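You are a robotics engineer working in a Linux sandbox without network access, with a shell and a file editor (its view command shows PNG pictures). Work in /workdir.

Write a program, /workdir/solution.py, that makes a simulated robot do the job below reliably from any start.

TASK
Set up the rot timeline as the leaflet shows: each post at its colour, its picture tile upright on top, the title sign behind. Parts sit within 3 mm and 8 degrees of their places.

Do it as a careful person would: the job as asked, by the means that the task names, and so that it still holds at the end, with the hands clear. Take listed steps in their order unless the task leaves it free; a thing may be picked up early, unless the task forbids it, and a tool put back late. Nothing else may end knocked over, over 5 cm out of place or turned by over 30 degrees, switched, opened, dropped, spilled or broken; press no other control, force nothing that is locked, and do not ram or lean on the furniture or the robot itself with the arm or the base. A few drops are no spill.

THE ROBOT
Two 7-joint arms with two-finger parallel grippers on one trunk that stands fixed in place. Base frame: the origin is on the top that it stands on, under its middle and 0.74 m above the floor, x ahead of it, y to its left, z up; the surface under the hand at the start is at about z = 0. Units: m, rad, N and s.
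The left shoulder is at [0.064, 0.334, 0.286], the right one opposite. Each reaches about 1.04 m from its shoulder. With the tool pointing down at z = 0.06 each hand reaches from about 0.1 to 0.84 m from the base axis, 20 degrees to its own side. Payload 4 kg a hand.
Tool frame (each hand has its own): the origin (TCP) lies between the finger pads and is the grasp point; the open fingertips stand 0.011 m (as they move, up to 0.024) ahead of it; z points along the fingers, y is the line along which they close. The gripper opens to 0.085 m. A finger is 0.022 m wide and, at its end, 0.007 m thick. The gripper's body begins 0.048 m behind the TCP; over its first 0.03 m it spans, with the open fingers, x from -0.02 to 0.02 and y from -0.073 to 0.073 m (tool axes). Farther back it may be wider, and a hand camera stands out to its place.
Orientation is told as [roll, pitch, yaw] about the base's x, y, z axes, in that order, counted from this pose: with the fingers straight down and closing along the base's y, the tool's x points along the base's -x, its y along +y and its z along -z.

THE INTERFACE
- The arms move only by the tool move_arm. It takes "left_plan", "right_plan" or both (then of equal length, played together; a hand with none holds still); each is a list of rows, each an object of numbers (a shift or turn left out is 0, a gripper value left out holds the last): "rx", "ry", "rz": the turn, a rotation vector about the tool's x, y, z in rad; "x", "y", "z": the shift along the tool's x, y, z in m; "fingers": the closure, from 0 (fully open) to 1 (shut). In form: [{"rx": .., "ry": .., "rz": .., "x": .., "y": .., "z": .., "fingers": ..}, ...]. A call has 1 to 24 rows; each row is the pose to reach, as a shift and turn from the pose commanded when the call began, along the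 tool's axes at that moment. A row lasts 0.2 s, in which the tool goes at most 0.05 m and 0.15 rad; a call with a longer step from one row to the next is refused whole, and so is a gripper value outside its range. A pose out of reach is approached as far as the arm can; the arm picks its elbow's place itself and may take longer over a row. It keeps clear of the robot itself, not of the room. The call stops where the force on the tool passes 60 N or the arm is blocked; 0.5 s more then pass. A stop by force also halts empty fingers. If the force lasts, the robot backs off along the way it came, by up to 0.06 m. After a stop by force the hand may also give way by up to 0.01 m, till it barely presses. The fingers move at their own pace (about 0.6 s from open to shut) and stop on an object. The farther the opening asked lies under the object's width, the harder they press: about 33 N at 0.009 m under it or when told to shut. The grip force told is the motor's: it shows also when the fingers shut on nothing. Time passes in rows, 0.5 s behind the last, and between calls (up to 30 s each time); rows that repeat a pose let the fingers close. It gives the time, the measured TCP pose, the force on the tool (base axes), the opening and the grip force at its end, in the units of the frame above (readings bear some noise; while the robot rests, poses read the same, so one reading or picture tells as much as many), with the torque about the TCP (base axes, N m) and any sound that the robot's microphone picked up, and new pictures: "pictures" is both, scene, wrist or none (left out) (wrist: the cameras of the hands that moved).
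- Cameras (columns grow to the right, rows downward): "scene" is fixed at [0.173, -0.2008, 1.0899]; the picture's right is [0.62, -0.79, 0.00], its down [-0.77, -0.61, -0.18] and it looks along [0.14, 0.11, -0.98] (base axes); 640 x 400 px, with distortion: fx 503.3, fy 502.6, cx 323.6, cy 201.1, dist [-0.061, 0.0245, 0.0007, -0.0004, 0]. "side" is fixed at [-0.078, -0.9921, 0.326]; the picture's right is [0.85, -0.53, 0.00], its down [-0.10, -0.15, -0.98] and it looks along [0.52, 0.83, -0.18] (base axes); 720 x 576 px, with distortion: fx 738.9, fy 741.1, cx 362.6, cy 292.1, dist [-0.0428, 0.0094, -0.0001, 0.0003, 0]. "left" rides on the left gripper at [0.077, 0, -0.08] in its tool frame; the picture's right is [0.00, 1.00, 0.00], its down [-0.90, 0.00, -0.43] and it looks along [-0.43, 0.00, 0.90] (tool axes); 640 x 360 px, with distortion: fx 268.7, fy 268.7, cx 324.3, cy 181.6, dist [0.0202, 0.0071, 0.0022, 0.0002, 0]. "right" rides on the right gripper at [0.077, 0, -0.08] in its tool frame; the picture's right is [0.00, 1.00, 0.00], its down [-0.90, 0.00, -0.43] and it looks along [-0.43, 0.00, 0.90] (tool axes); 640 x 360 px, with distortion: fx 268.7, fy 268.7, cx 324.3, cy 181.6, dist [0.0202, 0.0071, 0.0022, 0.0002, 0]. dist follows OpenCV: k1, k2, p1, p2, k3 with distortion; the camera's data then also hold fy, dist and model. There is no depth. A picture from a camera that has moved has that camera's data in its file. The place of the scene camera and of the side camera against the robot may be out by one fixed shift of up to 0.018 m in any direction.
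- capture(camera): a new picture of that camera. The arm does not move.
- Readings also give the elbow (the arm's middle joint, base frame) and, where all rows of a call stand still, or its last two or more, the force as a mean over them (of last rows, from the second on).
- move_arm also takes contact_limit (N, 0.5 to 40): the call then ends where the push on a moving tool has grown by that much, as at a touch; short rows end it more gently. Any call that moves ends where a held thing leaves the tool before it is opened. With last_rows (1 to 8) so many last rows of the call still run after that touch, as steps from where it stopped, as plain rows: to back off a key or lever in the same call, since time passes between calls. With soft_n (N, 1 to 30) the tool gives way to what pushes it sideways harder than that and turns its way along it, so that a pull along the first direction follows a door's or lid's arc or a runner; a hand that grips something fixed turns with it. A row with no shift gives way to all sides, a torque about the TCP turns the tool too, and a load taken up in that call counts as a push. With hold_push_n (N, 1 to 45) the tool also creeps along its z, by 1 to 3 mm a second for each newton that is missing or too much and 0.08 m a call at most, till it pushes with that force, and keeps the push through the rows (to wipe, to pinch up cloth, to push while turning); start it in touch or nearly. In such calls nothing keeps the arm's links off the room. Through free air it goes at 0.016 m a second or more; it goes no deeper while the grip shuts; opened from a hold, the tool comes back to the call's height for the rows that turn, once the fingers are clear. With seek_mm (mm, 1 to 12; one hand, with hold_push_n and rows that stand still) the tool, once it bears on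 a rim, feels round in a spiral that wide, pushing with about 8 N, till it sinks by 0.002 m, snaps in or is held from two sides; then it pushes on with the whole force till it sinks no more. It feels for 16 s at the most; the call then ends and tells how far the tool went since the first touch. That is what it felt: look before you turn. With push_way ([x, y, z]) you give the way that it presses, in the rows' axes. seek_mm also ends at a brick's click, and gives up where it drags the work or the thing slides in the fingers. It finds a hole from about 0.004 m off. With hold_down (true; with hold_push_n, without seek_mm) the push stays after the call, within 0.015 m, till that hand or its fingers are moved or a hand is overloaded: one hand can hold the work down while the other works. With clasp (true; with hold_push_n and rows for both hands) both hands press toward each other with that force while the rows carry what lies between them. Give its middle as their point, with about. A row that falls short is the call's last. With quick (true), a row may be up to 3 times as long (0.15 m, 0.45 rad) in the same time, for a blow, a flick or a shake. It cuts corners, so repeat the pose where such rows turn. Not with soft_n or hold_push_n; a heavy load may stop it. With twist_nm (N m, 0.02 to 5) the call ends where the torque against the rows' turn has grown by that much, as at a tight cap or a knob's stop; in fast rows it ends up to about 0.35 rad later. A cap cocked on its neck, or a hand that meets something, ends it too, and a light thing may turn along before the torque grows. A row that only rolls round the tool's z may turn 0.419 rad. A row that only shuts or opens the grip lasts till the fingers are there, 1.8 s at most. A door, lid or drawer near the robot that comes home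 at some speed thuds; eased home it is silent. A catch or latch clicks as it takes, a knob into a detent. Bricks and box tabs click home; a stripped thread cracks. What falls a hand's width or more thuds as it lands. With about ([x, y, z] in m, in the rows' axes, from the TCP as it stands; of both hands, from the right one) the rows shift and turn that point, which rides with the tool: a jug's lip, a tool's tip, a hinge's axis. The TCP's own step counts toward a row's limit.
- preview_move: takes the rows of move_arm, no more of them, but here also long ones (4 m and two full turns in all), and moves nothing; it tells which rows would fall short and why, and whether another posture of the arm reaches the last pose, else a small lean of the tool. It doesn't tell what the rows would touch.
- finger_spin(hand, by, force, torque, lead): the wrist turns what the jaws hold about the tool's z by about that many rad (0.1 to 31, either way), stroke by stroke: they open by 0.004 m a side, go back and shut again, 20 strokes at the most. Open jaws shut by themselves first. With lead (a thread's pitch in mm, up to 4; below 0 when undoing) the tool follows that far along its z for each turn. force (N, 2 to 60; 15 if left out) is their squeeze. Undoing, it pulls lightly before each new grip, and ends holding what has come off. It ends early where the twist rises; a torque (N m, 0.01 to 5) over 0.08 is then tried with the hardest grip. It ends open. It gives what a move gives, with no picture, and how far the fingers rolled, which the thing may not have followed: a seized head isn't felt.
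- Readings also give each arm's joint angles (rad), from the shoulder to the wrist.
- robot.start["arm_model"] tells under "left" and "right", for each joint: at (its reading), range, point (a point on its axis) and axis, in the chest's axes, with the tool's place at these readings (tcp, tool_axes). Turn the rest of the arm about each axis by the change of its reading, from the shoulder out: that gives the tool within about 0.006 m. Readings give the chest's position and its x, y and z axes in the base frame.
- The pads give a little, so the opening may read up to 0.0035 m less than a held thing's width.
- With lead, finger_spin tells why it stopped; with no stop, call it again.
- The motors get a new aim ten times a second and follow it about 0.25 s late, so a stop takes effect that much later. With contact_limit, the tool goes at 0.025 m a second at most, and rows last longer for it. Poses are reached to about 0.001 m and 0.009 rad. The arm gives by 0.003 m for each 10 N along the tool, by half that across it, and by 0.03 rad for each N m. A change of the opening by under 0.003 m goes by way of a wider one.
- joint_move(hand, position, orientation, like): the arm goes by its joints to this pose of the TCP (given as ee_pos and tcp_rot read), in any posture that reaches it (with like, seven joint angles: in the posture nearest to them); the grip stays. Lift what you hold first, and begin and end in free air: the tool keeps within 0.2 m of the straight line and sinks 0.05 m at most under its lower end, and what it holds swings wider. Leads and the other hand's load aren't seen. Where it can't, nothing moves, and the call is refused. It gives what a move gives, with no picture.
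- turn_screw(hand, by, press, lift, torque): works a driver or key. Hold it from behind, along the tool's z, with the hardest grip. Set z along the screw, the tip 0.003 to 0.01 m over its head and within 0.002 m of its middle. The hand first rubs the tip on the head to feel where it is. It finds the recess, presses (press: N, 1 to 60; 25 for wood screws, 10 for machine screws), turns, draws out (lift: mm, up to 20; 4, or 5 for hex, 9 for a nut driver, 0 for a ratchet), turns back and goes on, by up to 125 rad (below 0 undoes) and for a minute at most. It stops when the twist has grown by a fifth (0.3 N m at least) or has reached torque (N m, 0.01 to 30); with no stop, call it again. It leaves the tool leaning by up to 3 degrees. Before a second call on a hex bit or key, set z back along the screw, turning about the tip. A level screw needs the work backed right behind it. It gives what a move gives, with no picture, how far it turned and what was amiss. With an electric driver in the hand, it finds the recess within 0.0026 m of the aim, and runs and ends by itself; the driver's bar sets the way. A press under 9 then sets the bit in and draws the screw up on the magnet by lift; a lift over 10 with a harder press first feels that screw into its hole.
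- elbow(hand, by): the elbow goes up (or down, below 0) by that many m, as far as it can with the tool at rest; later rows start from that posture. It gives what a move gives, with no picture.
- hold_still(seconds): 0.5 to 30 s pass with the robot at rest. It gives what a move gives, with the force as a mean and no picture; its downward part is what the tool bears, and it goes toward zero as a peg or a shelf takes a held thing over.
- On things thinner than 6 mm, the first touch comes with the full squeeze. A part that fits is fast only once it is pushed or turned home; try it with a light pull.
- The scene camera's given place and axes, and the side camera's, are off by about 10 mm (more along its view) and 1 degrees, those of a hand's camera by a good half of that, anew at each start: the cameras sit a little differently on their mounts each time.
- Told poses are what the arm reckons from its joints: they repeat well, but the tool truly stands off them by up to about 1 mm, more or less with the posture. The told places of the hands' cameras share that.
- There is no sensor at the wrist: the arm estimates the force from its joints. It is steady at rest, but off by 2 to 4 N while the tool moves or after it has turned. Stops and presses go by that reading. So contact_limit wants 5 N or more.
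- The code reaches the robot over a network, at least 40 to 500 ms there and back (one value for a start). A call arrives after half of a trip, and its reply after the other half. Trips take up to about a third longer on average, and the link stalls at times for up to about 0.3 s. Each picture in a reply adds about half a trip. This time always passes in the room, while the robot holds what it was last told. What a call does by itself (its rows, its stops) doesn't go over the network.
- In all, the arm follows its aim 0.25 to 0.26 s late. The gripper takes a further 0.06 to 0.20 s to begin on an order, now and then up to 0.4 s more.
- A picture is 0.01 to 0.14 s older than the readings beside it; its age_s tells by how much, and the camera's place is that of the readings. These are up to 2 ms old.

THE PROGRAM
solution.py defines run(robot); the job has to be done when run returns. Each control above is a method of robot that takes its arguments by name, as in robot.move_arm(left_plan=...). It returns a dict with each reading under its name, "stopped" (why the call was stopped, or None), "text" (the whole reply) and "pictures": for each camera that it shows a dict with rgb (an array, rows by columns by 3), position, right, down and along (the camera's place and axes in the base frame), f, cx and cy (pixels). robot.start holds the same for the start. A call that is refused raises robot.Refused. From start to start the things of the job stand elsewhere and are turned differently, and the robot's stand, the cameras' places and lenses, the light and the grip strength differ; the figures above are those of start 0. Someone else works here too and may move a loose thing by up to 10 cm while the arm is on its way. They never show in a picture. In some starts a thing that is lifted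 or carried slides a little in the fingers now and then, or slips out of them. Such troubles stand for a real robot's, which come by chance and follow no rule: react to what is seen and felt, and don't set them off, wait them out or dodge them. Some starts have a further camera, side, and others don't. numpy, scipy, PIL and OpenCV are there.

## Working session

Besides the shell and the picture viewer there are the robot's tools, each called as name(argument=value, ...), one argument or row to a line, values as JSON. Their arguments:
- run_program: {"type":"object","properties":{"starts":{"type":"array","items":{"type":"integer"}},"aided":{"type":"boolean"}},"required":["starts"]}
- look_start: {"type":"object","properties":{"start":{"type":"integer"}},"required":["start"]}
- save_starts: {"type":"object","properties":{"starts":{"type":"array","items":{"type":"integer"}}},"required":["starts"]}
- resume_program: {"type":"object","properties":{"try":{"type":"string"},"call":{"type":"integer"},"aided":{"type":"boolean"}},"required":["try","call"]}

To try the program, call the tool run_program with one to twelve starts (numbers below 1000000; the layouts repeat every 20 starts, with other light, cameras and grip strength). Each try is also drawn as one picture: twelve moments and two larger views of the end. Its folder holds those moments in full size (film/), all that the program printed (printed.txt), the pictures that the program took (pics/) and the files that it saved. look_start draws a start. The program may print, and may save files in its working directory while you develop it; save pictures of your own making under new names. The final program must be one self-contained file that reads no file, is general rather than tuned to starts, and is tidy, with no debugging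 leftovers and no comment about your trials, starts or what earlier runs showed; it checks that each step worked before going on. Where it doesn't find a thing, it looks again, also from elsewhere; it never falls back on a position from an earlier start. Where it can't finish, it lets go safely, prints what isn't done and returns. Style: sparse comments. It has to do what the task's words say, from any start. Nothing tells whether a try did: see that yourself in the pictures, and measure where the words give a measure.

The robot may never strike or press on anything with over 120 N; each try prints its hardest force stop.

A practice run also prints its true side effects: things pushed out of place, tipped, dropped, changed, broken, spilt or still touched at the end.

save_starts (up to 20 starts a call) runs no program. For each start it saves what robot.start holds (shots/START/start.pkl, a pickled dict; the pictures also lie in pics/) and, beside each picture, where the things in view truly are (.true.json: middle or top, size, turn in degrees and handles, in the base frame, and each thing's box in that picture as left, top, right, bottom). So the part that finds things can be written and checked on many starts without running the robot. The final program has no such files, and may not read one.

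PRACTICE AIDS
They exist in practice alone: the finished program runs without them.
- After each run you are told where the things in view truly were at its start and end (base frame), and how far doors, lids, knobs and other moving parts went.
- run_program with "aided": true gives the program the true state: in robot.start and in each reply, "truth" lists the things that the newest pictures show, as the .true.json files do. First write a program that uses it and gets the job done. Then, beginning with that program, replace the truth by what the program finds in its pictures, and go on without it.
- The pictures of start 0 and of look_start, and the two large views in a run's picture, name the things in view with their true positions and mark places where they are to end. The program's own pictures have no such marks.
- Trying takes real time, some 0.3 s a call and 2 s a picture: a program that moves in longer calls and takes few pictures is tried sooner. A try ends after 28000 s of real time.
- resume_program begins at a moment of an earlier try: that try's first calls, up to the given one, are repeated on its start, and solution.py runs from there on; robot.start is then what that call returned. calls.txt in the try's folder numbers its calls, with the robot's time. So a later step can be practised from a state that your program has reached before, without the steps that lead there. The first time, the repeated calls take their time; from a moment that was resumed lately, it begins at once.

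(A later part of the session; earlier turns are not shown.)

```bash
cd /workdir && sed -n 1,420p src/d_job.py
```

```text
# ---------------------------------------------------------------- the job

LANE = 110
NUDGES = [(0, 0), (0, 0.8), (0, -0.8), (0.8, 0), (-0.8, 0), (0.8, 0.8), (-0.8, -0.8), (-0.8, 0.8), (0.8, -0.8),
          (0, 1.7), (0, -1.7), (1.7, 0), (-1.7, 0), (0, 2.6), (0, -2.6)]
SHOWS = 0.2  # the least rating of a part that is really there
TRIES = 8


def top_grips(part, aside=0):
    """Tool poses, in the part's frame, that hold its two faces from above."""
    height = part.tall + {'post': 2, 'tile': 1, 'sign': -26}[part.kind]
    return [pointing(yaw, 0, aside, height) for yaw in (90, 270)]


def other_grips(part):
    """(use, tool pose in the part's frame, width held) for a part that does not stand upright."""
    x, y, z = np.eye(3)

    def grip(point, way, closing, span, deep):
        for side in (closing, -closing):
            yield axes(np.cross(side, way), side, way, np.array(point) + way * (deep - fingertips(span))), span

    grips = []
    for s in (1, -1):
        if part.kind == 'tile':
            grips += [('pass', *g) for g in grip((0, 0, 20), s * x, y, 40, 1.2)]
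            grips += [('lay', *g) for g in grip((0, 0, 20), s * x, z, 40, 1.2)]
            grips += [('lay', *g) for way in (y, z) for g in grip((0, 0, 20), s * way, x, 3, -4)]
        if part.kind == 'post':
            for height in np.arange(part.tall - 38, 9, -14):
                grips += [('pass', *g) for g in grip((0, 0, height), s * x, y, 14, 5)]
                grips += [('lay', *g) for g in grip((0, 0, height), s * y, x, 14, 5)]
            grips += [('lay', *g) for g in grip((0, 0, part.tall - 8), s * x, y, 48, 5)]
            grips += [('lay', *g) for g in grip((0, 14 * s, part.tall - 8), -s * y, x, 14, 8)]
            grips += [('lay', *g) for g in grip((0, 0, 0), z, (x if s > 0 else y), 14, 20)]
    return grips


class Job:
    def __init__(self, robot):
        self.robot = robot
        self.left, self.right = self.arms = Arm(robot, 'left'), Arm(robot, 'right')
        self.active = self.right
        self.posts = [Part('post', i) for i in range(6)]
        self.tiles = [Part('tile', i) for i in range(6)]
        self.sign = Part('sign')
        self.parts = self.posts + self.tiles + [self.sign]
        self.base, self.board, self.leaflet = Body(BASE, None, BASE_MARKS), Body(TABLE + BOARD), Body(LEAFLET)
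        self.fixtures = [self.board, self.base, self.leaflet, Body(MAST, at())]
        self.spotted, self.pattern, self.unsure, self.upset, self.stuck = None, None, [], False, False

    # -------- what is where

    def known(self, left_out=None):
        return [p for p in self.parts if p.pose is not None and not p.lost and p is not left_out]

    def around(self, left_out=None):
        return [body for body in self.fixtures if body is not left_out] + self.known(left_out)

    def on_board(self, pose):
        return (inv(self.board.pose) @ pose)[:3, 3]

    def seat(self, part):
        if part.kind == 'post':
            return self.base.pose @ at(0, STATIONS[part.index], BASE_TOP - part.depth)
        if part.kind == 'sign':
            return self.base.pose @ at(*SIGN_SLOT, BASE_TOP - part.depth)
        post = self.posts[part.index]
        return self.facing(post.pose) @ at(z=post.tall - part.depth)

    def facing(self, pose):
        """Of a part's two like ways round, the one that agrees with the base."""
        return pose if pose[:3, 0] @ self.base.pose[:3, 0] > 0 else pose @ spun(z=np.pi)

    def sits(self, part):
        middle = at(z=part.tall / 2)
        off = inv(self.seat(part) @ middle) @ self.facing(part.pose) @ middle
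        return norm(off[:3, 3]) < 2.5 and norm(turn_of(off)) < 7 * DEG

    def guesses(self, part, views, point, reach, apart):
        """Likely poses of a loose part within reach of a point, with their scores."""
        others = self.known(part)
        label = Body([BASE_MARKS[6 + part.index]], self.base.pose)
        twins = [p for p in others if p.index == part.index or (p is self.sign and part.index == 5)]
        poses = np.concatenate([resting_poses(part, point, reach, self.fixtures[:2], 40000 + 600 * int(reach)),
                                resting_poses(part, point, reach, self.fixtures[:2] + others, 20000)])
        poses = poses[np.all([norm((poses - p.pose) @ [0, 0, p.tall / 2, 1], axis=1) > 12 for p in others], 0)]
        finds = Evidence(part, views, [label] + twins, others).guesses(poses, apart, 8)
        return [(pose, score) for pose, score in finds if min(part.gap(p, pose)[0] for p in others + self.fixtures) > -6]

    # -------- moving clear of things

    def other(self, arm):
        return self.right if arm is self.left else self.left

    def clearance(self, arm, poses, width, bodies, sag=0):
        hand = hand_body(width)
        gaps = [hand.gap(body, poses).min() for body in bodies]
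        if arm.held:
            gaps += [arm.held.gap(body, at(z=-sag) @ poses @ arm.grip).min() for body in bodies]
        return min(gaps)

    def leg(self, arm, start, end):
        """The two poses raised to the lowest height at which the way between them is clear, or None."""
        bodies = self.around(arm.held) + self.unsure + [self.other(arm).body()]
        for z in [*np.arange(max(start[2, 3], end[2, 3]), CEILING, 6), CEILING]:
            ends = arm.lifted(start, z), arm.lifted(end, z)
            if self.clearance(arm, np.r_[ends[:1], arm.path(*ends, 8)], arm.width, bodies, 6) > 6:
                return ends

    def route(self, arm, goal, via=()):
        """Poses that lead to a goal by some points on the board, or else by the open lane; None if no way is clear."""
        def over(point, pose):
            return at(*((self.board.pose @ at(*point))[:3, 3] - pose[:3, 3])) @ pose

        for stops in ([over(point, goal) for point in via],
                      [over((LANE, self.on_board(pose)[1]), goal) for pose in (arm.pose, goal)],
                      [over((LANE, 0), pose) for pose in (arm.pose, goal)]):
            route = [arm.pose]
            for stop in stops + [goal]:
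                route += self.leg(arm, route[-1], stop) or ()
            if len(route) == 2 * len(stops) + 3:
                return route[1:] + [goal]

    def travel(self, arm, goal, via=()):
        route = self.route(arm, goal, via)
        if not route:
            raise Trouble(f'no clear way for the {arm.side} hand')
        for pose in route:
            arm.move(pose)

    def park(self, arm):
        def away():
            return norm((arm.pose - arm.rest)[:3, 3]) > 20

        if away() and not arm.wound_up():
            with suppress(OutOfReach):
                self.travel(arm, arm.rest)
        if away() or arm.wound_up():
            arm.unfold()

    def use(self, arm):
        self.park(self.other(arm))
        if arm.wound_up() and not arm.held:
            arm.unfold()
        self.active = arm
        return arm

    def arm_for(self, point):
        across = self.on_board(at(*point))[1]
        return self.active if abs(across) < 180 else self.left if across > 0 else self.right

    def watch(self, arm, point, yaw, distance, aside=(0, 0)):
        """A picture of a point from above, as near as the things round it allow."""
        self.use(arm)
        x, y, z = self.on_board(at(*point)) + [*aside, 0]
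        wish = self.board.pose @ pointing(yaw * arm.sign, x, y, z) @ at(0.22 * distance - 77, 0, 80 - distance)
        wish = raised(wish, min(wish[2, 3], CEILING))
        retreat = self.board.pose @ at(LANE, self.on_board(wish)[1], CEILING)
        for share in np.linspace(0, 1, 26):
            goal = at(*(share * (retreat - wish)[:3, 3])) @ wish
            twist = arm.attitude(goal)[2]
            goal = goal @ spun(z=twist - np.clip(twist, -2.3, 2.3))
            column = np.array([raised(goal, z) for z in np.linspace(goal[2, 3], CEILING, 6)])
            if arm.reaches(goal, 20) and self.clearance(arm, column, arm.width, self.around() + self.unsure) > 10:
                break
        with suppress(OutOfReach):
            self.travel(arm, goal)
        return arm.look()

    def circle(self, point, distance):
        """Pictures of a point from four sides."""
        arm, out = self.use(self.arm_for(point)), 0.5 * min(distance, 250)
        arm.open(10)
        return [self.watch(arm, point, yaw, distance, aside) for yaw, aside in
                ((90, (-out, 0)), (90, (out, 0)), (180, (0, out)), (180, (0, -out)))]

    # -------- getting to know the table

    def place_kit(self, pose):
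        """Takes the board to be at this pose, with all that stands on it."""
        for part in self.parts:
            if part.pose is not None:
                part.pose = pose @ inv(self.board.pose) @ part.pose
        self.base.pose = self.board.pose = pose

    def scene(self):
        return View(self.robot.capture(camera='scene')['pictures']['scene'])

    def find_base(self):
        scene = self.scene()
        score, pose = spot_base(scene, at(350), 400, range(-90, 91, 3), 4)
        if score > 0.6:
            self.spotted = spot_base(scene, pose, 10, range(-3, 4), 2)[1] @ BOARD_MIDDLE
            self.pattern = top_view(scene, self.spotted, BOARD_HALF, 3)
        for arm, y in ((self.left, 200), (self.left, 0), (self.right, 200)):
            if score > 0.6:
                break
            arm.go(arm.mirrored(180, 300, y, CEILING))
            score, pose = spot_base(arm.look(), at(300, y * arm.sign), 300, range(-90, 91, 3), 4)
            arm.go(arm.rest)
        if score <= 0.6:
            raise Trouble('the base is not to be seen')
        self.place_kit(pose)
        self.leaflet.pose = pose

    def follow_kit(self):
        """Looks whether the board has been moved, and measures it anew if so."""
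        if self.spotted is None:
            return
        for arm in self.arms:
            if not arm.held:
                self.park(arm)
        score, pose = spot(self.scene(), self.pattern, BOARD_HALF, 3, self.spotted, 120, range(-20, 21))
        before, move = self.board.pose, inv(self.spotted) @ pose
        if score < 0.42 or (norm(move[:3, 3]) < 5 and norm(turn_of(move)) < 0.5 * DEG):
            return
        self.place_kit(before @ BOARD_MIDDLE @ move @ inv(BOARD_MIDDLE))
        views = [self.watch(self.active, (self.base.pose @ at(0, y))[:3, 3], 90, 320, (-30, 0)) for y in (80, -80)]
        if align(views, self.base, self.known(), (4, 4, 0.1), (0.01, 0.01, 1.5)) > 0.5:
            self.spotted, before = pose, self.base.pose
        self.place_kit(before)

    def calibrate(self, arm):
        """Finds how the hand's camera sits, and the base's exact pose, from three sides."""
        for height in (170, 190, 210):
            views, sightings = [], []
            for yaw, x, y in ((90, 20, 110), (90, 20, -60), (180, 0, 0)):
                self.use(arm).move(self.board.pose @ arm.mirrored(yaw, x, y, height))
                view = arm.look()
                base = Body(BASE, spot_base(view, self.base.pose, 50, range(-5, 6), 2)[1], BASE_MARKS)
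                align([view], base, [], (3, 3, 7), 1, (0, 0, BASE_TOP))
                if align([view], base, [], 2, 0.5, (0, 0, BASE_TOP)) > 0.6:
                    views.append(view)
                    sightings.append(base.pose)
            if len(views) == 3:
                mount, pose, miss = hand_eye(views, sightings)
                if miss < 1:
                    views[2].pose = views[2].told @ mount
                    arm.mount, arm.gains = mount, arm.gains * balance(views[2], pose)
                    self.base.pose = self.board.pose = self.leaflet.pose = pose
                    return
        raise Trouble(f'the {arm.side} camera does not make out the base')

    def survey(self, arm, parts, sites, stops):
        """Tells which part stands at which site of a rack."""
        views = []
        for stop in stops:
            self.travel(self.use(arm), self.board.pose @ arm.mirrored(90, *stop))
            views.append(arm.look())
        sites = np.array([self.board.pose @ at(*site) for site in sites])
        poses = np.concatenate(sites[:, None] @ frame(RNG.normal(size=(60, 3)) * [1, 1, 0.5]))
        scores = np.array([[Evidence(part, [view]).rate(poses) for view in views] for part in parts])
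        scores = scores.reshape(len(parts), len(views), len(sites), -1).max((1, 3))
        for i, j in zip(*linear_sum_assignment(-scores)):
            parts[i].pose = sites[j]

    def begin(self):
        for arm in (self.right, self.left):
            arm.unfold()
            arm.open(18)
        self.find_base()
        self.calibrate(self.right)
        self.sign.pose = self.board.pose @ at(*SIGN_SITE)
        self.survey(self.right, self.tiles, TILE_SITES, [(125, 300, 130), (125, 400, 130), (40, 400, 130), (40, 300, 130)])
        self.calibrate(self.left)
        self.survey(self.left, self.posts, POST_SITES, [(85, 300, 200), (85, 380, 200)])

    # -------- looking at a part

    def turn_upright(self, part, views):
        """Of the four ways that a tile can be turned in its plane, takes the one that its picture shows."""
        others = self.around(part)
        views = [v for v in views if abs(apply(inv(part.pose), v.pose[None, :3, 3])[0, 0]) > 30]
        if part.picture is None:
            if views and part.pose[2, 2] > 0.98:
                part.picture = tile_picture(views[0], part.pose, others)
            return
        turns = [part.pose @ at(z=20) @ spun(x=k * np.pi / 2) @ at(z=-20) for k in range(4)]
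        part.pose = max(turns, key=lambda t: sum(likeness(part.picture, tile_picture(v, t, others)) for v in views))

    def sight(self, part):
        """Measures an upright part where it is thought to be, from a second side if need be; False if not there."""
        before = part.pose = self.facing(part.pose)
        arm, side = self.arm_for(part.point(0)), -1 if self.on_board(before)[0] > 85 else 1
        distance, looks = {'post': (125, [[0], [40]]), 'tile': (125, [[65], [-65]]),
                           'sign': (170, [[60, -60], [90, -40]])}[part.kind]
        for asides in looks:
            views = [self.watch(arm, part.point(part.tall), 90, distance, (side * x, 0)) for x in asides]
            share = align(views, part, self.around(part), (1.5, 1.5, 1), (1, 2.5, 1), (0, 0, 5))
            rating = Evidence(part, views).rate(part.pose[None])[0]
            if share > 0.5 and share + rating > 0.85:
                if part.kind == 'tile':
                    self.turn_upright(part, views)
                return True
            part.pose = before
        return False

    def examine(self, part, point):
        """Measures a part that lies near a point in any attitude; False if it is not there."""
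        others, pivot = self.around(part), (0, 0, part.tall / 2)
        views, fits = self.circle(point, 120 + part.tall), []
        for part.pose, score in self.guesses(part, views, point, 15 + part.tall / 3, 20):
            if score > SHOWS:
                align(views, part, others, 2, 4, pivot)
                fits.append((align(views, part, others, 1, 2, pivot), score, part.pose))
        if not fits:
            return False
        share, _, pose = max(fits, key=lambda fit: fit[0] + fit[1] / 2)
        if share < 0.56:
            return False
        part.pose = levelled(pose, pivot)
        if part.kind == 'tile':
            self.turn_upright(part, views)
        return True

    def search(self, part, last):
        points = apply(self.board.pose, sheet([0, 130], np.arange(-375, 376, 150)).reshape(-1, 3))
        for point in [last, *points[np.argsort(norm(points - last, axis=1))]]:
            point = np.r_[point[:2], 20]
            for pose, score in self.guesses(part, self.circle(point, 190 + part.tall), point, 110, 50)[:2]:
                if score > SHOWS and self.examine(part, (pose @ at(z=part.tall / 2))[:3, 3]):
                    return True

    def find(self, part):
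        """Searches for a part, first where it was last known; the hands keep above all that it may take up."""
        part.lost = self.upset = True
        space = [block(70, 0, 420, 920, 0, BASE_TOP + part.tall)]
        if part.kind == 'tile':
            space += [block(0, y, 30, 60, 0, 16 + post.tall + part.tall) for y, post in zip(STATIONS, self.posts)]
        self.unsure = [Body(space, self.board.pose)]
        last = inv(self.board.pose) @ part.pose
        try:
            self.follow_kit()
            self.unsure[0].pose = self.board.pose
            part.lost = not self.search(part, part.point(part.tall / 2))
        finally:
            self.unsure = []
            if part.lost:
                part.pose = self.board.pose @ last
        if part.lost:
            raise Impasse(f'the {part.name} is not to be found')

    def locate(self, part):
        if part.lost or part.pose[2, 2] < 0.98 or not self.sight(part):
            part.done = False
            self.find(part)

    # -------- handling

    def choose_grip(self, part):
        """The best arm and grip for a part as it is now: (arm, use, tool pose, grip, width held, opening)."""
        grips = [('place', grip, part.thick) for aside in (0, -13, 13) for grip in top_grips(part, aside)]
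        grips += other_grips(part)
        choices = []
        for (use, grip, span), arm in itertools.product(grips, self.arms):
            swings = [(a, 0) for a in (20, -20, 40, -40) if use == 'lay']
            leans = [(0, a) for a in (0.6, 1.3, 2.4) if use == 'place']
            for swing, lean in [(0, 0)] + leans + swings:
                tips = at(z=fingertips(span) - 3)
                turned = grip @ tips @ spun(y=swing * DEG) @ inv(tips) @ at(z=-abs(swing) / 8)
                tool = at(*part.point(0)) @ spun(y=lean * DEG) @ at(*-part.point(0)) @ part.pose @ turned
                slant = norm(arm.attitude(tool)[0]) / DEG
                if slant > 55 or not arm.reaches(tool):
                    continue
                for spare in (16, 8):
                    way_in = tool @ frame(np.linspace(0, part.standoff, 6)[:, None] * [0, 0, -1])
                    ground = self.clearance(arm, way_in, span + spare, self.fixtures)
                    room = self.clearance(arm, way_in, span + spare, self.known(part))
                    cost = ({'place': 0, 'pass': 60, 'lay': 150}[use] + slant + abs(swing) + 2 * lean
                            + 30 * (arm is not self.active) + 5 * arm.strain(tool) + abs(spare - 16 + 8 * (span == 40))
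                            + 4 * max(0, 4 - room) + 20 * max(0, -ground) + 2 * abs(grip[1, 3])
                            + RNG.uniform(0, 10) * part.failures)
                    if room > 0.5 and ground > -2:
                        choices.append((cost, arm, use, tool, inv(turned), span, span + spare))
        if not choices:
            raise Impasse(f'no grip on the {part.name} is free')
        return min(choices, key=lambda choice: choice[0])[1:]

    def seize(self, arm, part, tool, grip, span):
        """Closes the fingers on a part and checks that they hold it."""
        arm.open(0)
        if abs(arm.width - span) > 1 + span / 10:
            arm.open(span + 16)
            raise Trouble(f'the grip on the {part.name} is not right')
        off = inv(arm.pose) @ tool
        arm.held, arm.span = part, span
        arm.grip = frame(off[:3, 3] * [1, 0, 1], turn_of(off) * [0, 1, 0]) @ grip

    def let_go(self, arm, spare=12):
        """Lets the part come to rest between slack fingers, then opens them and draws back."""
        part, arm.held = arm.held, None
        arm.open(arm.span + 3.2)
        self.robot.hold_still(seconds=1)
        arm.open(arm.span + spare)
        arm.shift(-part.standoff * arm.pose[:3, 2])

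    def pick(self, part):
        """Lifts a part; returns the arm that holds it and what that grip is good for."""
        arm, use, tool, grip, span, opening = self.choose_grip(part)
        self.use(arm).open(opening)
        self.travel(arm, tool @ at(z=-part.standoff))
        if span == 40:
            arm.go(tool @ at(z=-10), 4, touch=10)
            arm.go(tool @ at(z=-5), 3, touch=10)
            arm.go(tool @ at(z=6), 1, touch=5, turning=False)
        elif not arm.go(tool @ at(z=-3), 4, touch=10):
            arm.go(tool, 3, touch=10)
        if norm((arm.pose - tool)[:3, 3]) > 4:
            raise Trouble(f'the hand met something on its way to the {part.name}')
        if span == 40:
            tool = tool @ at(z=(inv(tool) @ arm.pose)[2, 3])
        self.seize(arm, part, tool, grip, span)
        arm.shift((0, 0, 24), 8)
        return arm, use

    def hand_over(self, giver):
```

```bash
cd /workdir && sed -n 421,900p src/d_job.py
```

```text
        """Passes a part that was lifted lying down to the other hand, which takes it by its top."""
        part, taker = giver.held, self.other(giver)
        across = np.array([0, -giver.sign, 0])
        way, up = (across - [0, 0, 1]) / 2 ** 0.5, (across + [0, 0, 1]) / 2 ** 0.5
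        own = inv(giver.grip)[:3, 2] * [1, 1, 0]
        own /= norm(own)
        pose = (self.board.pose @ axes(way, up, np.cross(way, up), (LANE + 20, 0, 120))
                @ inv(axes(own, (0, 0, 1), np.cross(own, (0, 0, 1)), (0, 0, part.tall))))
        self.travel(giver, pose @ inv(giver.grip))
        grip = min(top_grips(part), key=lambda g: abs(taker.attitude(part.pose @ g)[2]))
        tool = part.pose @ grip
        taker.open(part.thick + 16)
        self.travel(taker, tool @ at(z=-60))
        giver.open(0)
        if taker.go(tool @ at(z=-4), 4, touch=8) or taker.go(tool, 3, touch=8):
            raise Trouble(f'the hands met while passing the {part.name}')
        self.seize(taker, part, tool, inv(grip), part.thick)
        self.let_go(giver, 14)
        giver.shift(-20 * giver.pose[:3, 2])
        return self.use(taker)

    def lay_down(self, arm):
        """Puts a part on the open board, as flat as the grip allows, for a better grip."""
        part = arm.held
        tool_way, face = inv(arm.grip)[:3, 2], np.array([1.0, 0, 0])
        face *= 1 if face @ tool_way > 0 else -1
        apart = np.arccos(np.clip(face @ tool_way, -1, 1))
        axis = np.cross(tool_way, face)
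        down = Rotation.from_rotvec(axis / (norm(axis) + 1e-9) * min(apart, 40 * DEG)).apply(tool_way)
        tilted = frame(turn=Rotation.align_vectors([[0, 0, -1]], [down])[0].as_rotvec()) @ at(z=-part.tall / 2)
        choices = []
        for yaw, y in itertools.product(range(0, 360, 30), (0, 80, -80)):
            pose = self.board.pose @ at(LANE + 15, y) @ spun(z=yaw * DEG) @ tilted
            pose = at(z=BOARD_TOP + 12 - apply(pose, part.corners())[..., 2].min()) @ pose
            tool = pose @ inv(arm.grip)
            if arm.reaches(tool) and self.clearance(arm, tool, arm.width, self.around(part)) > 4:
                choices.append((abs(y) / 100 + abs(pose[0, 2]) + arm.strain(tool) / 10, tool))
        for _, tool in sorted(choices, key=lambda choice: choice[0]):
            if self.route(arm, tool):
                with suppress(OutOfReach):
                    self.travel(arm, tool)
                break
        self.put_down(arm)

    def put_down(self, arm):
        part = arm.held
        arm.shift((0, 0, -3 - apply(part.pose, part.corners())[..., 2].min()), 2, touch=5)
        part.lost = True
        self.let_go(arm, 30)

    def carry(self, arm, hover):
        """Takes the held part along the open lane to a pose, whichever way round is easier for the arm."""
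        part = arm.held
        arm.grip = min((arm.grip, arm.grip @ spun(z=np.pi)), key=lambda grip: arm.strain(hover @ inv(grip)))
        tool = hover @ inv(arm.grip) @ at(x=-40 * (part.kind == 'tile'))
        here, there = self.on_board(arm.pose)[1], self.on_board(tool)[1]
        lane = 85 if abs(here) > 200 and part is not self.sign else LANE
        self.travel(arm, tool, [(lane, here), (LANE, there)] if abs(here - there) > 60 else ())

    def aim(self, arm):
        """Brings the held part near its seat and measures both there; False if the seat is not seen."""
        part = arm.held
        self.carry(arm, self.seat(part) @ (at(24, 0, part.depth + 15) if part is self.sign else at(z=part.depth + 26)))
        view = arm.look()
        slide = {'post': (0.4, 4), 'tile': (0.4, 0.3), 'sign': (1.5, 4)}[part.kind]
        align([view], part, [], (0.5, *slide), (0.25, 0.3, 0.2), (0, 0, part.tall - 10))
        arm.grip = inv(arm.pose) @ part.pose
        if part.kind == 'tile':
            holder = self.posts[part.index]
            mark = Part('post', part.index)
            shift, turn, pivot = (1, 1, 0.5), (0.3, 0.3, 1.5), (0, 0, holder.tall)
        else:
            holder = self.base
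            mark = Body(BASE, None, BASE_MARKS[-1:] if part is self.sign else BASE_MARKS)
            shift, turn, pivot = (1.5, 1.5, 0.6), (0.1, 0.1, 0.3), (0, self.on_board(part.pose)[1], BASE_TOP)
        mark.pose = holder.pose
        share = align([view], mark, self.around(holder), shift, turn, pivot)
        if share > 0.6:
            holder.pose = mark.pose
        return share > 0.45

    def lower(self, arm, rim, depth):
        """Lowers the held part until it touches; tells how far its foot then is under the rim."""
        part = arm.held
        for height, step in ((8, 4), (4, 4), (-depth - 4, 1.5)):
            if arm.go(rim @ at(z=height) @ inv(arm.grip), step, touch=6, turning=height > 0):
                break
        return rim[2, 3] - part.pose[2, 3]

    def sink(self, arm, seat, depth):
        """Sets the held part into an opening, feeling round for it if need be, and lets go; False if it won't go in."""
        part = arm.held
        rim = frame((seat @ at(z=depth))[:3, 3], turn_of(seat) * [0, 0, 1])
        self.travel(arm, rim @ at(z=15) @ inv(arm.grip))
        for attempt, (x, y) in enumerate(NUDGES):
            sunk = self.lower(arm, rim @ at(x, y), depth)
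            if sunk > 3.5:
                if sunk < depth - 1.5:
                    arm.shift((0, 0, sunk - depth - 3), 1.5, touch=10)
                part.pose = raised(part.pose, seat[2, 3])
                self.let_go(arm)
                return True
            arm.shift((0, 0, 12 + 8 * (attempt == 0)))
            if attempt == 0:
                # A touch beside the opening tells how far the part has slid in the fingers.
                arm.shift(-4.5 * rim[:3, 0])
                arm.shift((0, 0, -24), 1.5, touch=7)
                arm.grip = inv(arm.pose) @ raised(part.pose, rim[2, 3])
                arm.shift((0, 0, 12))
        return False

    def insert(self, arm):
        part = arm.held
        for _ in range(2):
            if self.aim(arm) and self.sink(arm, self.seat(part), part.depth):
                return
            self.follow_kit()
        if part.kind == 'tile':
            self.posts[part.index].done = False
        raise Trouble(f'the {part.name} does not go in')

    def put_back(self, arm):
        """Frees the hand: the sign goes back into its rack, anything else onto the board."""
        arm.shift((0, 0, np.clip(CEILING - arm.pose[2, 3], 0, 15)))
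        if arm.held is self.sign:
            site = self.board.pose @ at(*SIGN_SITE)
            self.carry(self.use(arm), site @ at(z=32))
            self.sink(arm, site, SIGN_RACK_TOP - SIGN_SITE[2])
        if arm.held:
            self.lay_down(self.use(arm))

    def withdraw(self):
        """After a step that failed, draws the hands back and puts down what they hold."""
        if not self.stuck:
            return
        for arm in sorted(self.arms, key=lambda arm: arm.held is not None):
            if arm.held:
                self.put_back(arm)
            elif arm.pose[2, 3] < 190:
                arm.shift(-50 * arm.pose[:3, 2])
        self.stuck = False

    def set_up(self, part):
        """Brings a part to its seat and sees that it sits there; of a part that is done, sees that it still stands."""
        for tries_left in range(TRIES, -1, -1):
            try:
                self.withdraw()
                self.locate(part)
                if part.kind == 'tile' and not self.posts[part.index].done:
                    return
                part.done = part.done or self.sits(part)
                if part.done or not tries_left:
                    return
                arm, use = self.pick(part)
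                if use == 'lay':
                    self.lay_down(arm)
                else:
                    self.insert(self.hand_over(arm) if use == 'pass' else arm)
            except (Trouble, self.robot.Refused) as trouble:
                print(trouble)
                self.stuck = self.upset = True
                part.failures += 1
                if isinstance(trouble, Impasse):
                    return

    def build(self):
        """Sets up the posts, the tiles and the sign in turn. After an upset it looks over what stands already."""
        for _ in range(6):
            groups = [[part for part in group if not part.done] for group in (self.posts, self.tiles, [self.sign])]
            self.upset = False
            for part in next(filter(None, groups), []):
                self.set_up(part)
            for part in self.parts if self.upset else []:
                if part.done and not (part.kind == 'post' and self.tiles[part.index].done):
                    self.set_up(part)

    def finish(self):
        for _ in range(3):
            try:
                self.withdraw()
                for arm in self.arms:
                    self.park(arm)
                return
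            except (Trouble, self.robot.Refused) as trouble:
                print(trouble)
                self.stuck = True
        for arm in self.arms:
            if arm.held:
                self.put_down(arm)


def run(robot):
    job = Job(robot)
    try:
        job.begin()
        job.build()
    except (Trouble, robot.Refused) as trouble:
        print(trouble)
    job.finish()
    missing = [part.name for part in job.parts if not part.done]
    print('not done: ' + ', '.join(missing) if missing else 'the timeline is set up')
```

```bash
cd /workdir && cat dev/build.sh dev/ed.py dev/harness.py dev/exp_drop.py dev/exp_sign.py; ls runs | tail -30
```

```text
#!/bin/bash
# build.sh            -> clean solution ; build.sh dev [exp.py] -> with harness
cd /workdir; cat src/*.py > solution.py
if [ "$1" = dev ]; then cat dev/harness.py $2 >> solution.py; fi
python3 -c "import ast;ast.parse(open('/workdir/solution.py').read())"; wc -l solution.py
def sub(f,a,b,n=1):
    s=open(f).read(); assert s.count(a)>=1,(f,a); open(f,'w').write(s.replace(a,b,n))
def between(f,a,b,new):
    s=open(f).read(); i=s.index(a); j=s.index(b,i) if b else len(s); open(f,'w').write(s[:i]+new+s[j:])
A,B,C,D=['/workdir/src/'+n for n in('a_geom.py','b_vision.py','c_arm.py','d_job.py')]
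H='/workdir/dev/harness.py'


# ================================================================ DEV HARNESS (not part of the solution)
import pickle, time, traceback, sys
np.set_printoptions(precision=2, suppress=True, linewidth=200)
_TIL=['apple core','carton','shirt','tin can','bottle','cracked cup']
class _Rec:
    def __init__(s,robot):
        s.r=robot; s.Refused=robot.Refused; s.start=robot.start; s.f=open('log.pkl','wb'); s.n=0; s.truth={}; s.t=0; s.keep('start',{},robot.start)
    def keep(s,name,kw,r):
        d=dict(r); d['pictures']={k:{**p,'rgb':cv2.imencode('.webp',np.ascontiguousarray(p['rgb']),[cv2.IMWRITE_WEBP_QUALITY,101])[1]} for k,p in (r.get('pictures') or {}).items()}
        pickle.dump((name,kw,d),s.f); s.f.flush(); s.note(r)
    def note(s,r):
        s.t=r.get('time_s',s.t)
        if r.get('pictures'): s.truth={t['name']:t for t in r.get('truth') or []}
    def __getattr__(s,name):
        def call(**kw):
            if s.n>_MAXCALLS: raise SystemError('dev call limit')
            if name in('elbow','joint_move'): _p('      ',name,kw['hand'])
            r=getattr(s.r,name)(**kw); s.n+=1; s.keep(name,kw,r); return r
        return call
_R=None; _MAXCALLS=1500
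_DBG=None
def _p(*a): print(f'[{_R.n} {_R.t:.0f}]',*a,file=_DBG,flush=True)
def tname_(part): return _TIL[part.index]+' tile' if part.kind=='tile' else part.name
def _true(part):
    t=_R.truth.get(_TIL[part.index]+' tile' if part.kind=='tile' else part.name)
    return t and f"true d={np.array(t['centre'])*1000-part.point(part.tall/2)} yaw {t.get('yaw')} tilt {t.get('tilt')}"
def _wrap(owner,name,after=None,before=None):
    f=getattr(owner,name) if owner else globals()[name]
    def g(*a,**k):
        b=before and before(*a,**k); r=f(*a,**k)
        if after: after(r,b,*a,**k)
        return r
    setattr(owner,name,g) if owner else globals().__setitem__(name,g)
def _al(r,b,views,body,others,shift,turn,pivot=(0,0,0)):
    D=inv(b@at(*pivot))@body.pose@at(*pivot)
    _p('   align',getattr(body,'name','base'),f'q {r:.2f}',D[:3,3],turn_of(D)/DEG,_true(body) if isinstance(body,Part) else '')
_wrap(None,'align',_al,lambda v,b,*a,**k:b.pose.copy())
def _go(r,b,arm,goal,step=35,touch=None,turning=True):
    e=arm.pose[:3,3]-goal[:3,3]; a=turn_of(arm.pose@inv(goal))*1000
    _p('      go',arm.side[0],goal[:3,3].round(1),'err',e.round(1),a.round(0),'touch' if r else '','q',np.array(arm.joints).round(1),'w',round(arm.width,1))
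_wrap(Arm,'go',_go)
_wrap(Arm,'open',lambda r,b,arm,w:_p('      open',arm.side[0],w,'->',round(arm.width,1)))
_wrap(None,'hand_eye',lambda r,b,*a:_p('mount',r[0][:3,3],turn_of(r[0])/DEG,'base',r[1][:2,3],round(turn_of(r[1])[2]/DEG,2),'rms',round(r[2],2)))
_wrap(None,'spot',lambda r,b,*a:_p('   spot',round(r[0],2),r[1][:2,3]))
_wrap(None,'linear_sum_assignment',lambda r,b,a:_p('survey',r[1],'\n',-a))
_wrap(Evidence,'guesses',lambda r,b,e,*a:[_p('   guess',round(sc,2),(P@at(z=e.part.tall/2))[:3,3].round(),'up',P[:3,2],'n',P[:3,0]) for P,sc in r])
_wrap(Evidence,'rate',lambda r,b,e,poses,*a:len(poses)==1 and _p('   rate',r))
_wrap(None,'likeness',lambda r,b,*a:_p('   likeness',round(float(r),2)))
_wrap(Job,'choose_grip',lambda r,b,*a:_p('grip',r[0].side,r[1],r[2][:3,3],r[2][:3,2],r[4:]))
for _n in 'set_up pick sight find examine hand_over lay_down insert put_back follow_kit'.split():
    _wrap(Job,_n,(lambda n:lambda r,b,*a:n in('sight','examine','set_up') and _p(n,'->',r))(_n),(lambda n:lambda j,*a:_p('==',n,*[getattr(x,'name',getattr(x,'side','')) for x in a],n=='insert' and a[0].held.name or ''))(_n))
_wrap(Job,'lower',lambda r,b,*a:_p('sunk',round(r,1)))
_wrap(Job,'sits',lambda r,b,j,p:_R.truth and tname_(p) in _R.truth and sys._getframe(2).f_code.co_name=='set_up' and _p('sits',r,(inv(j.seat(p))@j.facing(p.pose)@at(z=p.tall/2))[:3,3]-[0,0,p.tall/2]))
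def _sc(r,b,j,arm):
    s,P=spot(j.scene(),j.pattern,BOARD_HALF,3,j.spotted,120,range(-20,21)); _p('   scenecheck',round(s,2),(inv(j.spotted)@P)[:2,3].round())
_SCENE=False
_wrap(Job,'aim',lambda *a:_SCENE and _sc(*a))
_T0=Trouble.__init__
def _ti(s,m): _T0(s,m); _p('TROUBLE',m)
Trouble.__init__=_ti
_DROPS={}; _SEED=0
_play=Arm.play
def _drop_play(arm,rows,**o):
    part=arm.held; plan=part and _DROPS.get(part.name)
    if not plan or 'x' not in rows[0] or o: return _play(arm,rows,**o)
    far=[1000*norm([r['x'],r['y'],r['z']]) for r in rows]
    if far[-1]<plan[0]: plan[0]-=far[-1]; return _play(arm,rows,**o)
    k=max(0,next(i for i,f in enumerate(far) if f>=plan[0])-2); plan.pop(0); grip=arm.grip; p0=arm.pose; arm.held=None; part.lost=True
    _play(arm,[dict(r,fingers=1-(arm.span+6)/85) if i>=k else r for i,r in enumerate(rows[:k+4])]); part.pose=p0@at(*[1000*rows[min(k+2,len(rows)-1)][c] for c in 'xyz'])@grip; arm.open(0)
    raise Trouble(f'the {part.name} was dropped on purpose')
Arm.play=_drop_play
def _rng(robot): return np.random.default_rng(int(robot.start['pictures']['scene']['rgb'].astype(int).sum())+_SEED)
_run=run
def run(robot):
    global _R,_DBG
    off=type(robot).__name__ in('Fake','Replay'); _DBG=robot.out if off else open('debug.txt','w')
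    _R=robot if off else _Rec(robot); t=time.process_time()
    try: globals().get('experiment',_run)(_R)
    except Exception: print(traceback.format_exc()[-500:])
    print('cpu',round(time.process_time()-t),'calls',_R.n,'time',_R.t)
def _sign_trials(robot):
    job=Job(robot); job.begin(); s=job.sign; plain=Job.let_go
    def caged(self,arm,spare=12,back=40):
        arm.held=None; arm.open(6.2); robot.hold_still(seconds=1.5); arm.open(arm.span+spare); arm.shift(-back*arm.pose[:3,2])
    def eased(self,arm,spare=12,back=40):
        arm.shift((0,0,2)); caged(self,arm,spare,back)
    def slid(self,arm,spare=12,back=40):
        arm.held=None; arm.open(6.2); robot.hold_still(seconds=1.5); arm.shift((0,0,40),5)
    job.locate(s)
    for f in (plain,caged,eased,slid)*3:
        Job.let_go=f
        try:
            arm,use=job.pick(s); job.insert(arm,s); robot.hold_still(seconds=3); job.locate(s)
            t=robot.truth['title sign']; print(f.__name__,np.array(t['centre'])*1000-job.seat(s)[:3,3],t['tilt'],'seen',(s.point(67.5)-job.seat(s)[:3,3]),job.sits(s))
        except Trouble as e: print(e); job.stuck=True; job.withdraw(); job.locate(s)
def experiment(robot):
    g=_rng(robot); y=[t for t in robot.start['truth'] if t['name']=='green post'][0]['centre'][1]-0.295
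    if y<-0.05: return _sign_trials(robot)
    for i in g.permutation(6)[:2]: _DROPS[COLOURS[i]+' post']=[round(g.uniform(40,450))]
    for i in g.permutation(6)[:3]: _DROPS[COLOURS[i]+' tile']=[round(g.uniform(40,600))]
    print('drops',_DROPS)
    _run(robot)
def experiment(robot):
    job=Job(robot); job.begin(); s=job.sign; plain=Job.let_go
    def wall(self,arm,spare=12):
        P=arm.pose@arm.grip; R=self.seat(s).copy(); R[:3,3]=P[:3,3]
        arm.go(R@at(2,0,2)@spun(y=0.3*DEG)@inv(arm.grip),1); arm.shift((0,0,-7),1,touch=5); s.pose=self.seat(s); plain(self,arm)
    def twice(self,arm,spare=12):
        arm.held=None; arm.open(6.2); arm.open(0); arm.held=s; plain(self,arm); s.pose=self.seat(s)
    def unload(self,arm,spare=12):
        arm.shift((0,0,3)); arm.shift((0,0,-8),0.5,touch=5); plain(self,arm); s.pose=self.seat(s)
    job.locate(s)
    for f in (plain,wall,twice,unload)*4:
        Job.let_go=f
        try:
            arm,use=job.pick(s); job.insert(arm); robot.hold_still(seconds=3); job.locate(s)
            t=robot.truth['title sign']; _p('RESULT',f.__name__,np.array(t['centre'])*1000-job.seat(s)[:3,3],t['tilt'],'seen',(s.point(67.5)-job.seat(s)[:3,3]),round(s.pose[0,2]/DEG,1))
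        except Trouble as e: print(e); job.stuck=True; Job.let_go=plain; job.withdraw(); job.locate(s)
008_start3
009_start1
009_start11
009_start3
009_start8
010_start0
010_start10
010_start2
010_start4
010_start6
010_start7
011_start0
011_start1
011_start12
011_start14
011_start2
011_start5
011_start6
011_start9
012_start13
012_start15
012_start16
012_start17
012_start18
012_start19
012_start24
012_start30
013_start16
013_start17
013_start18
```

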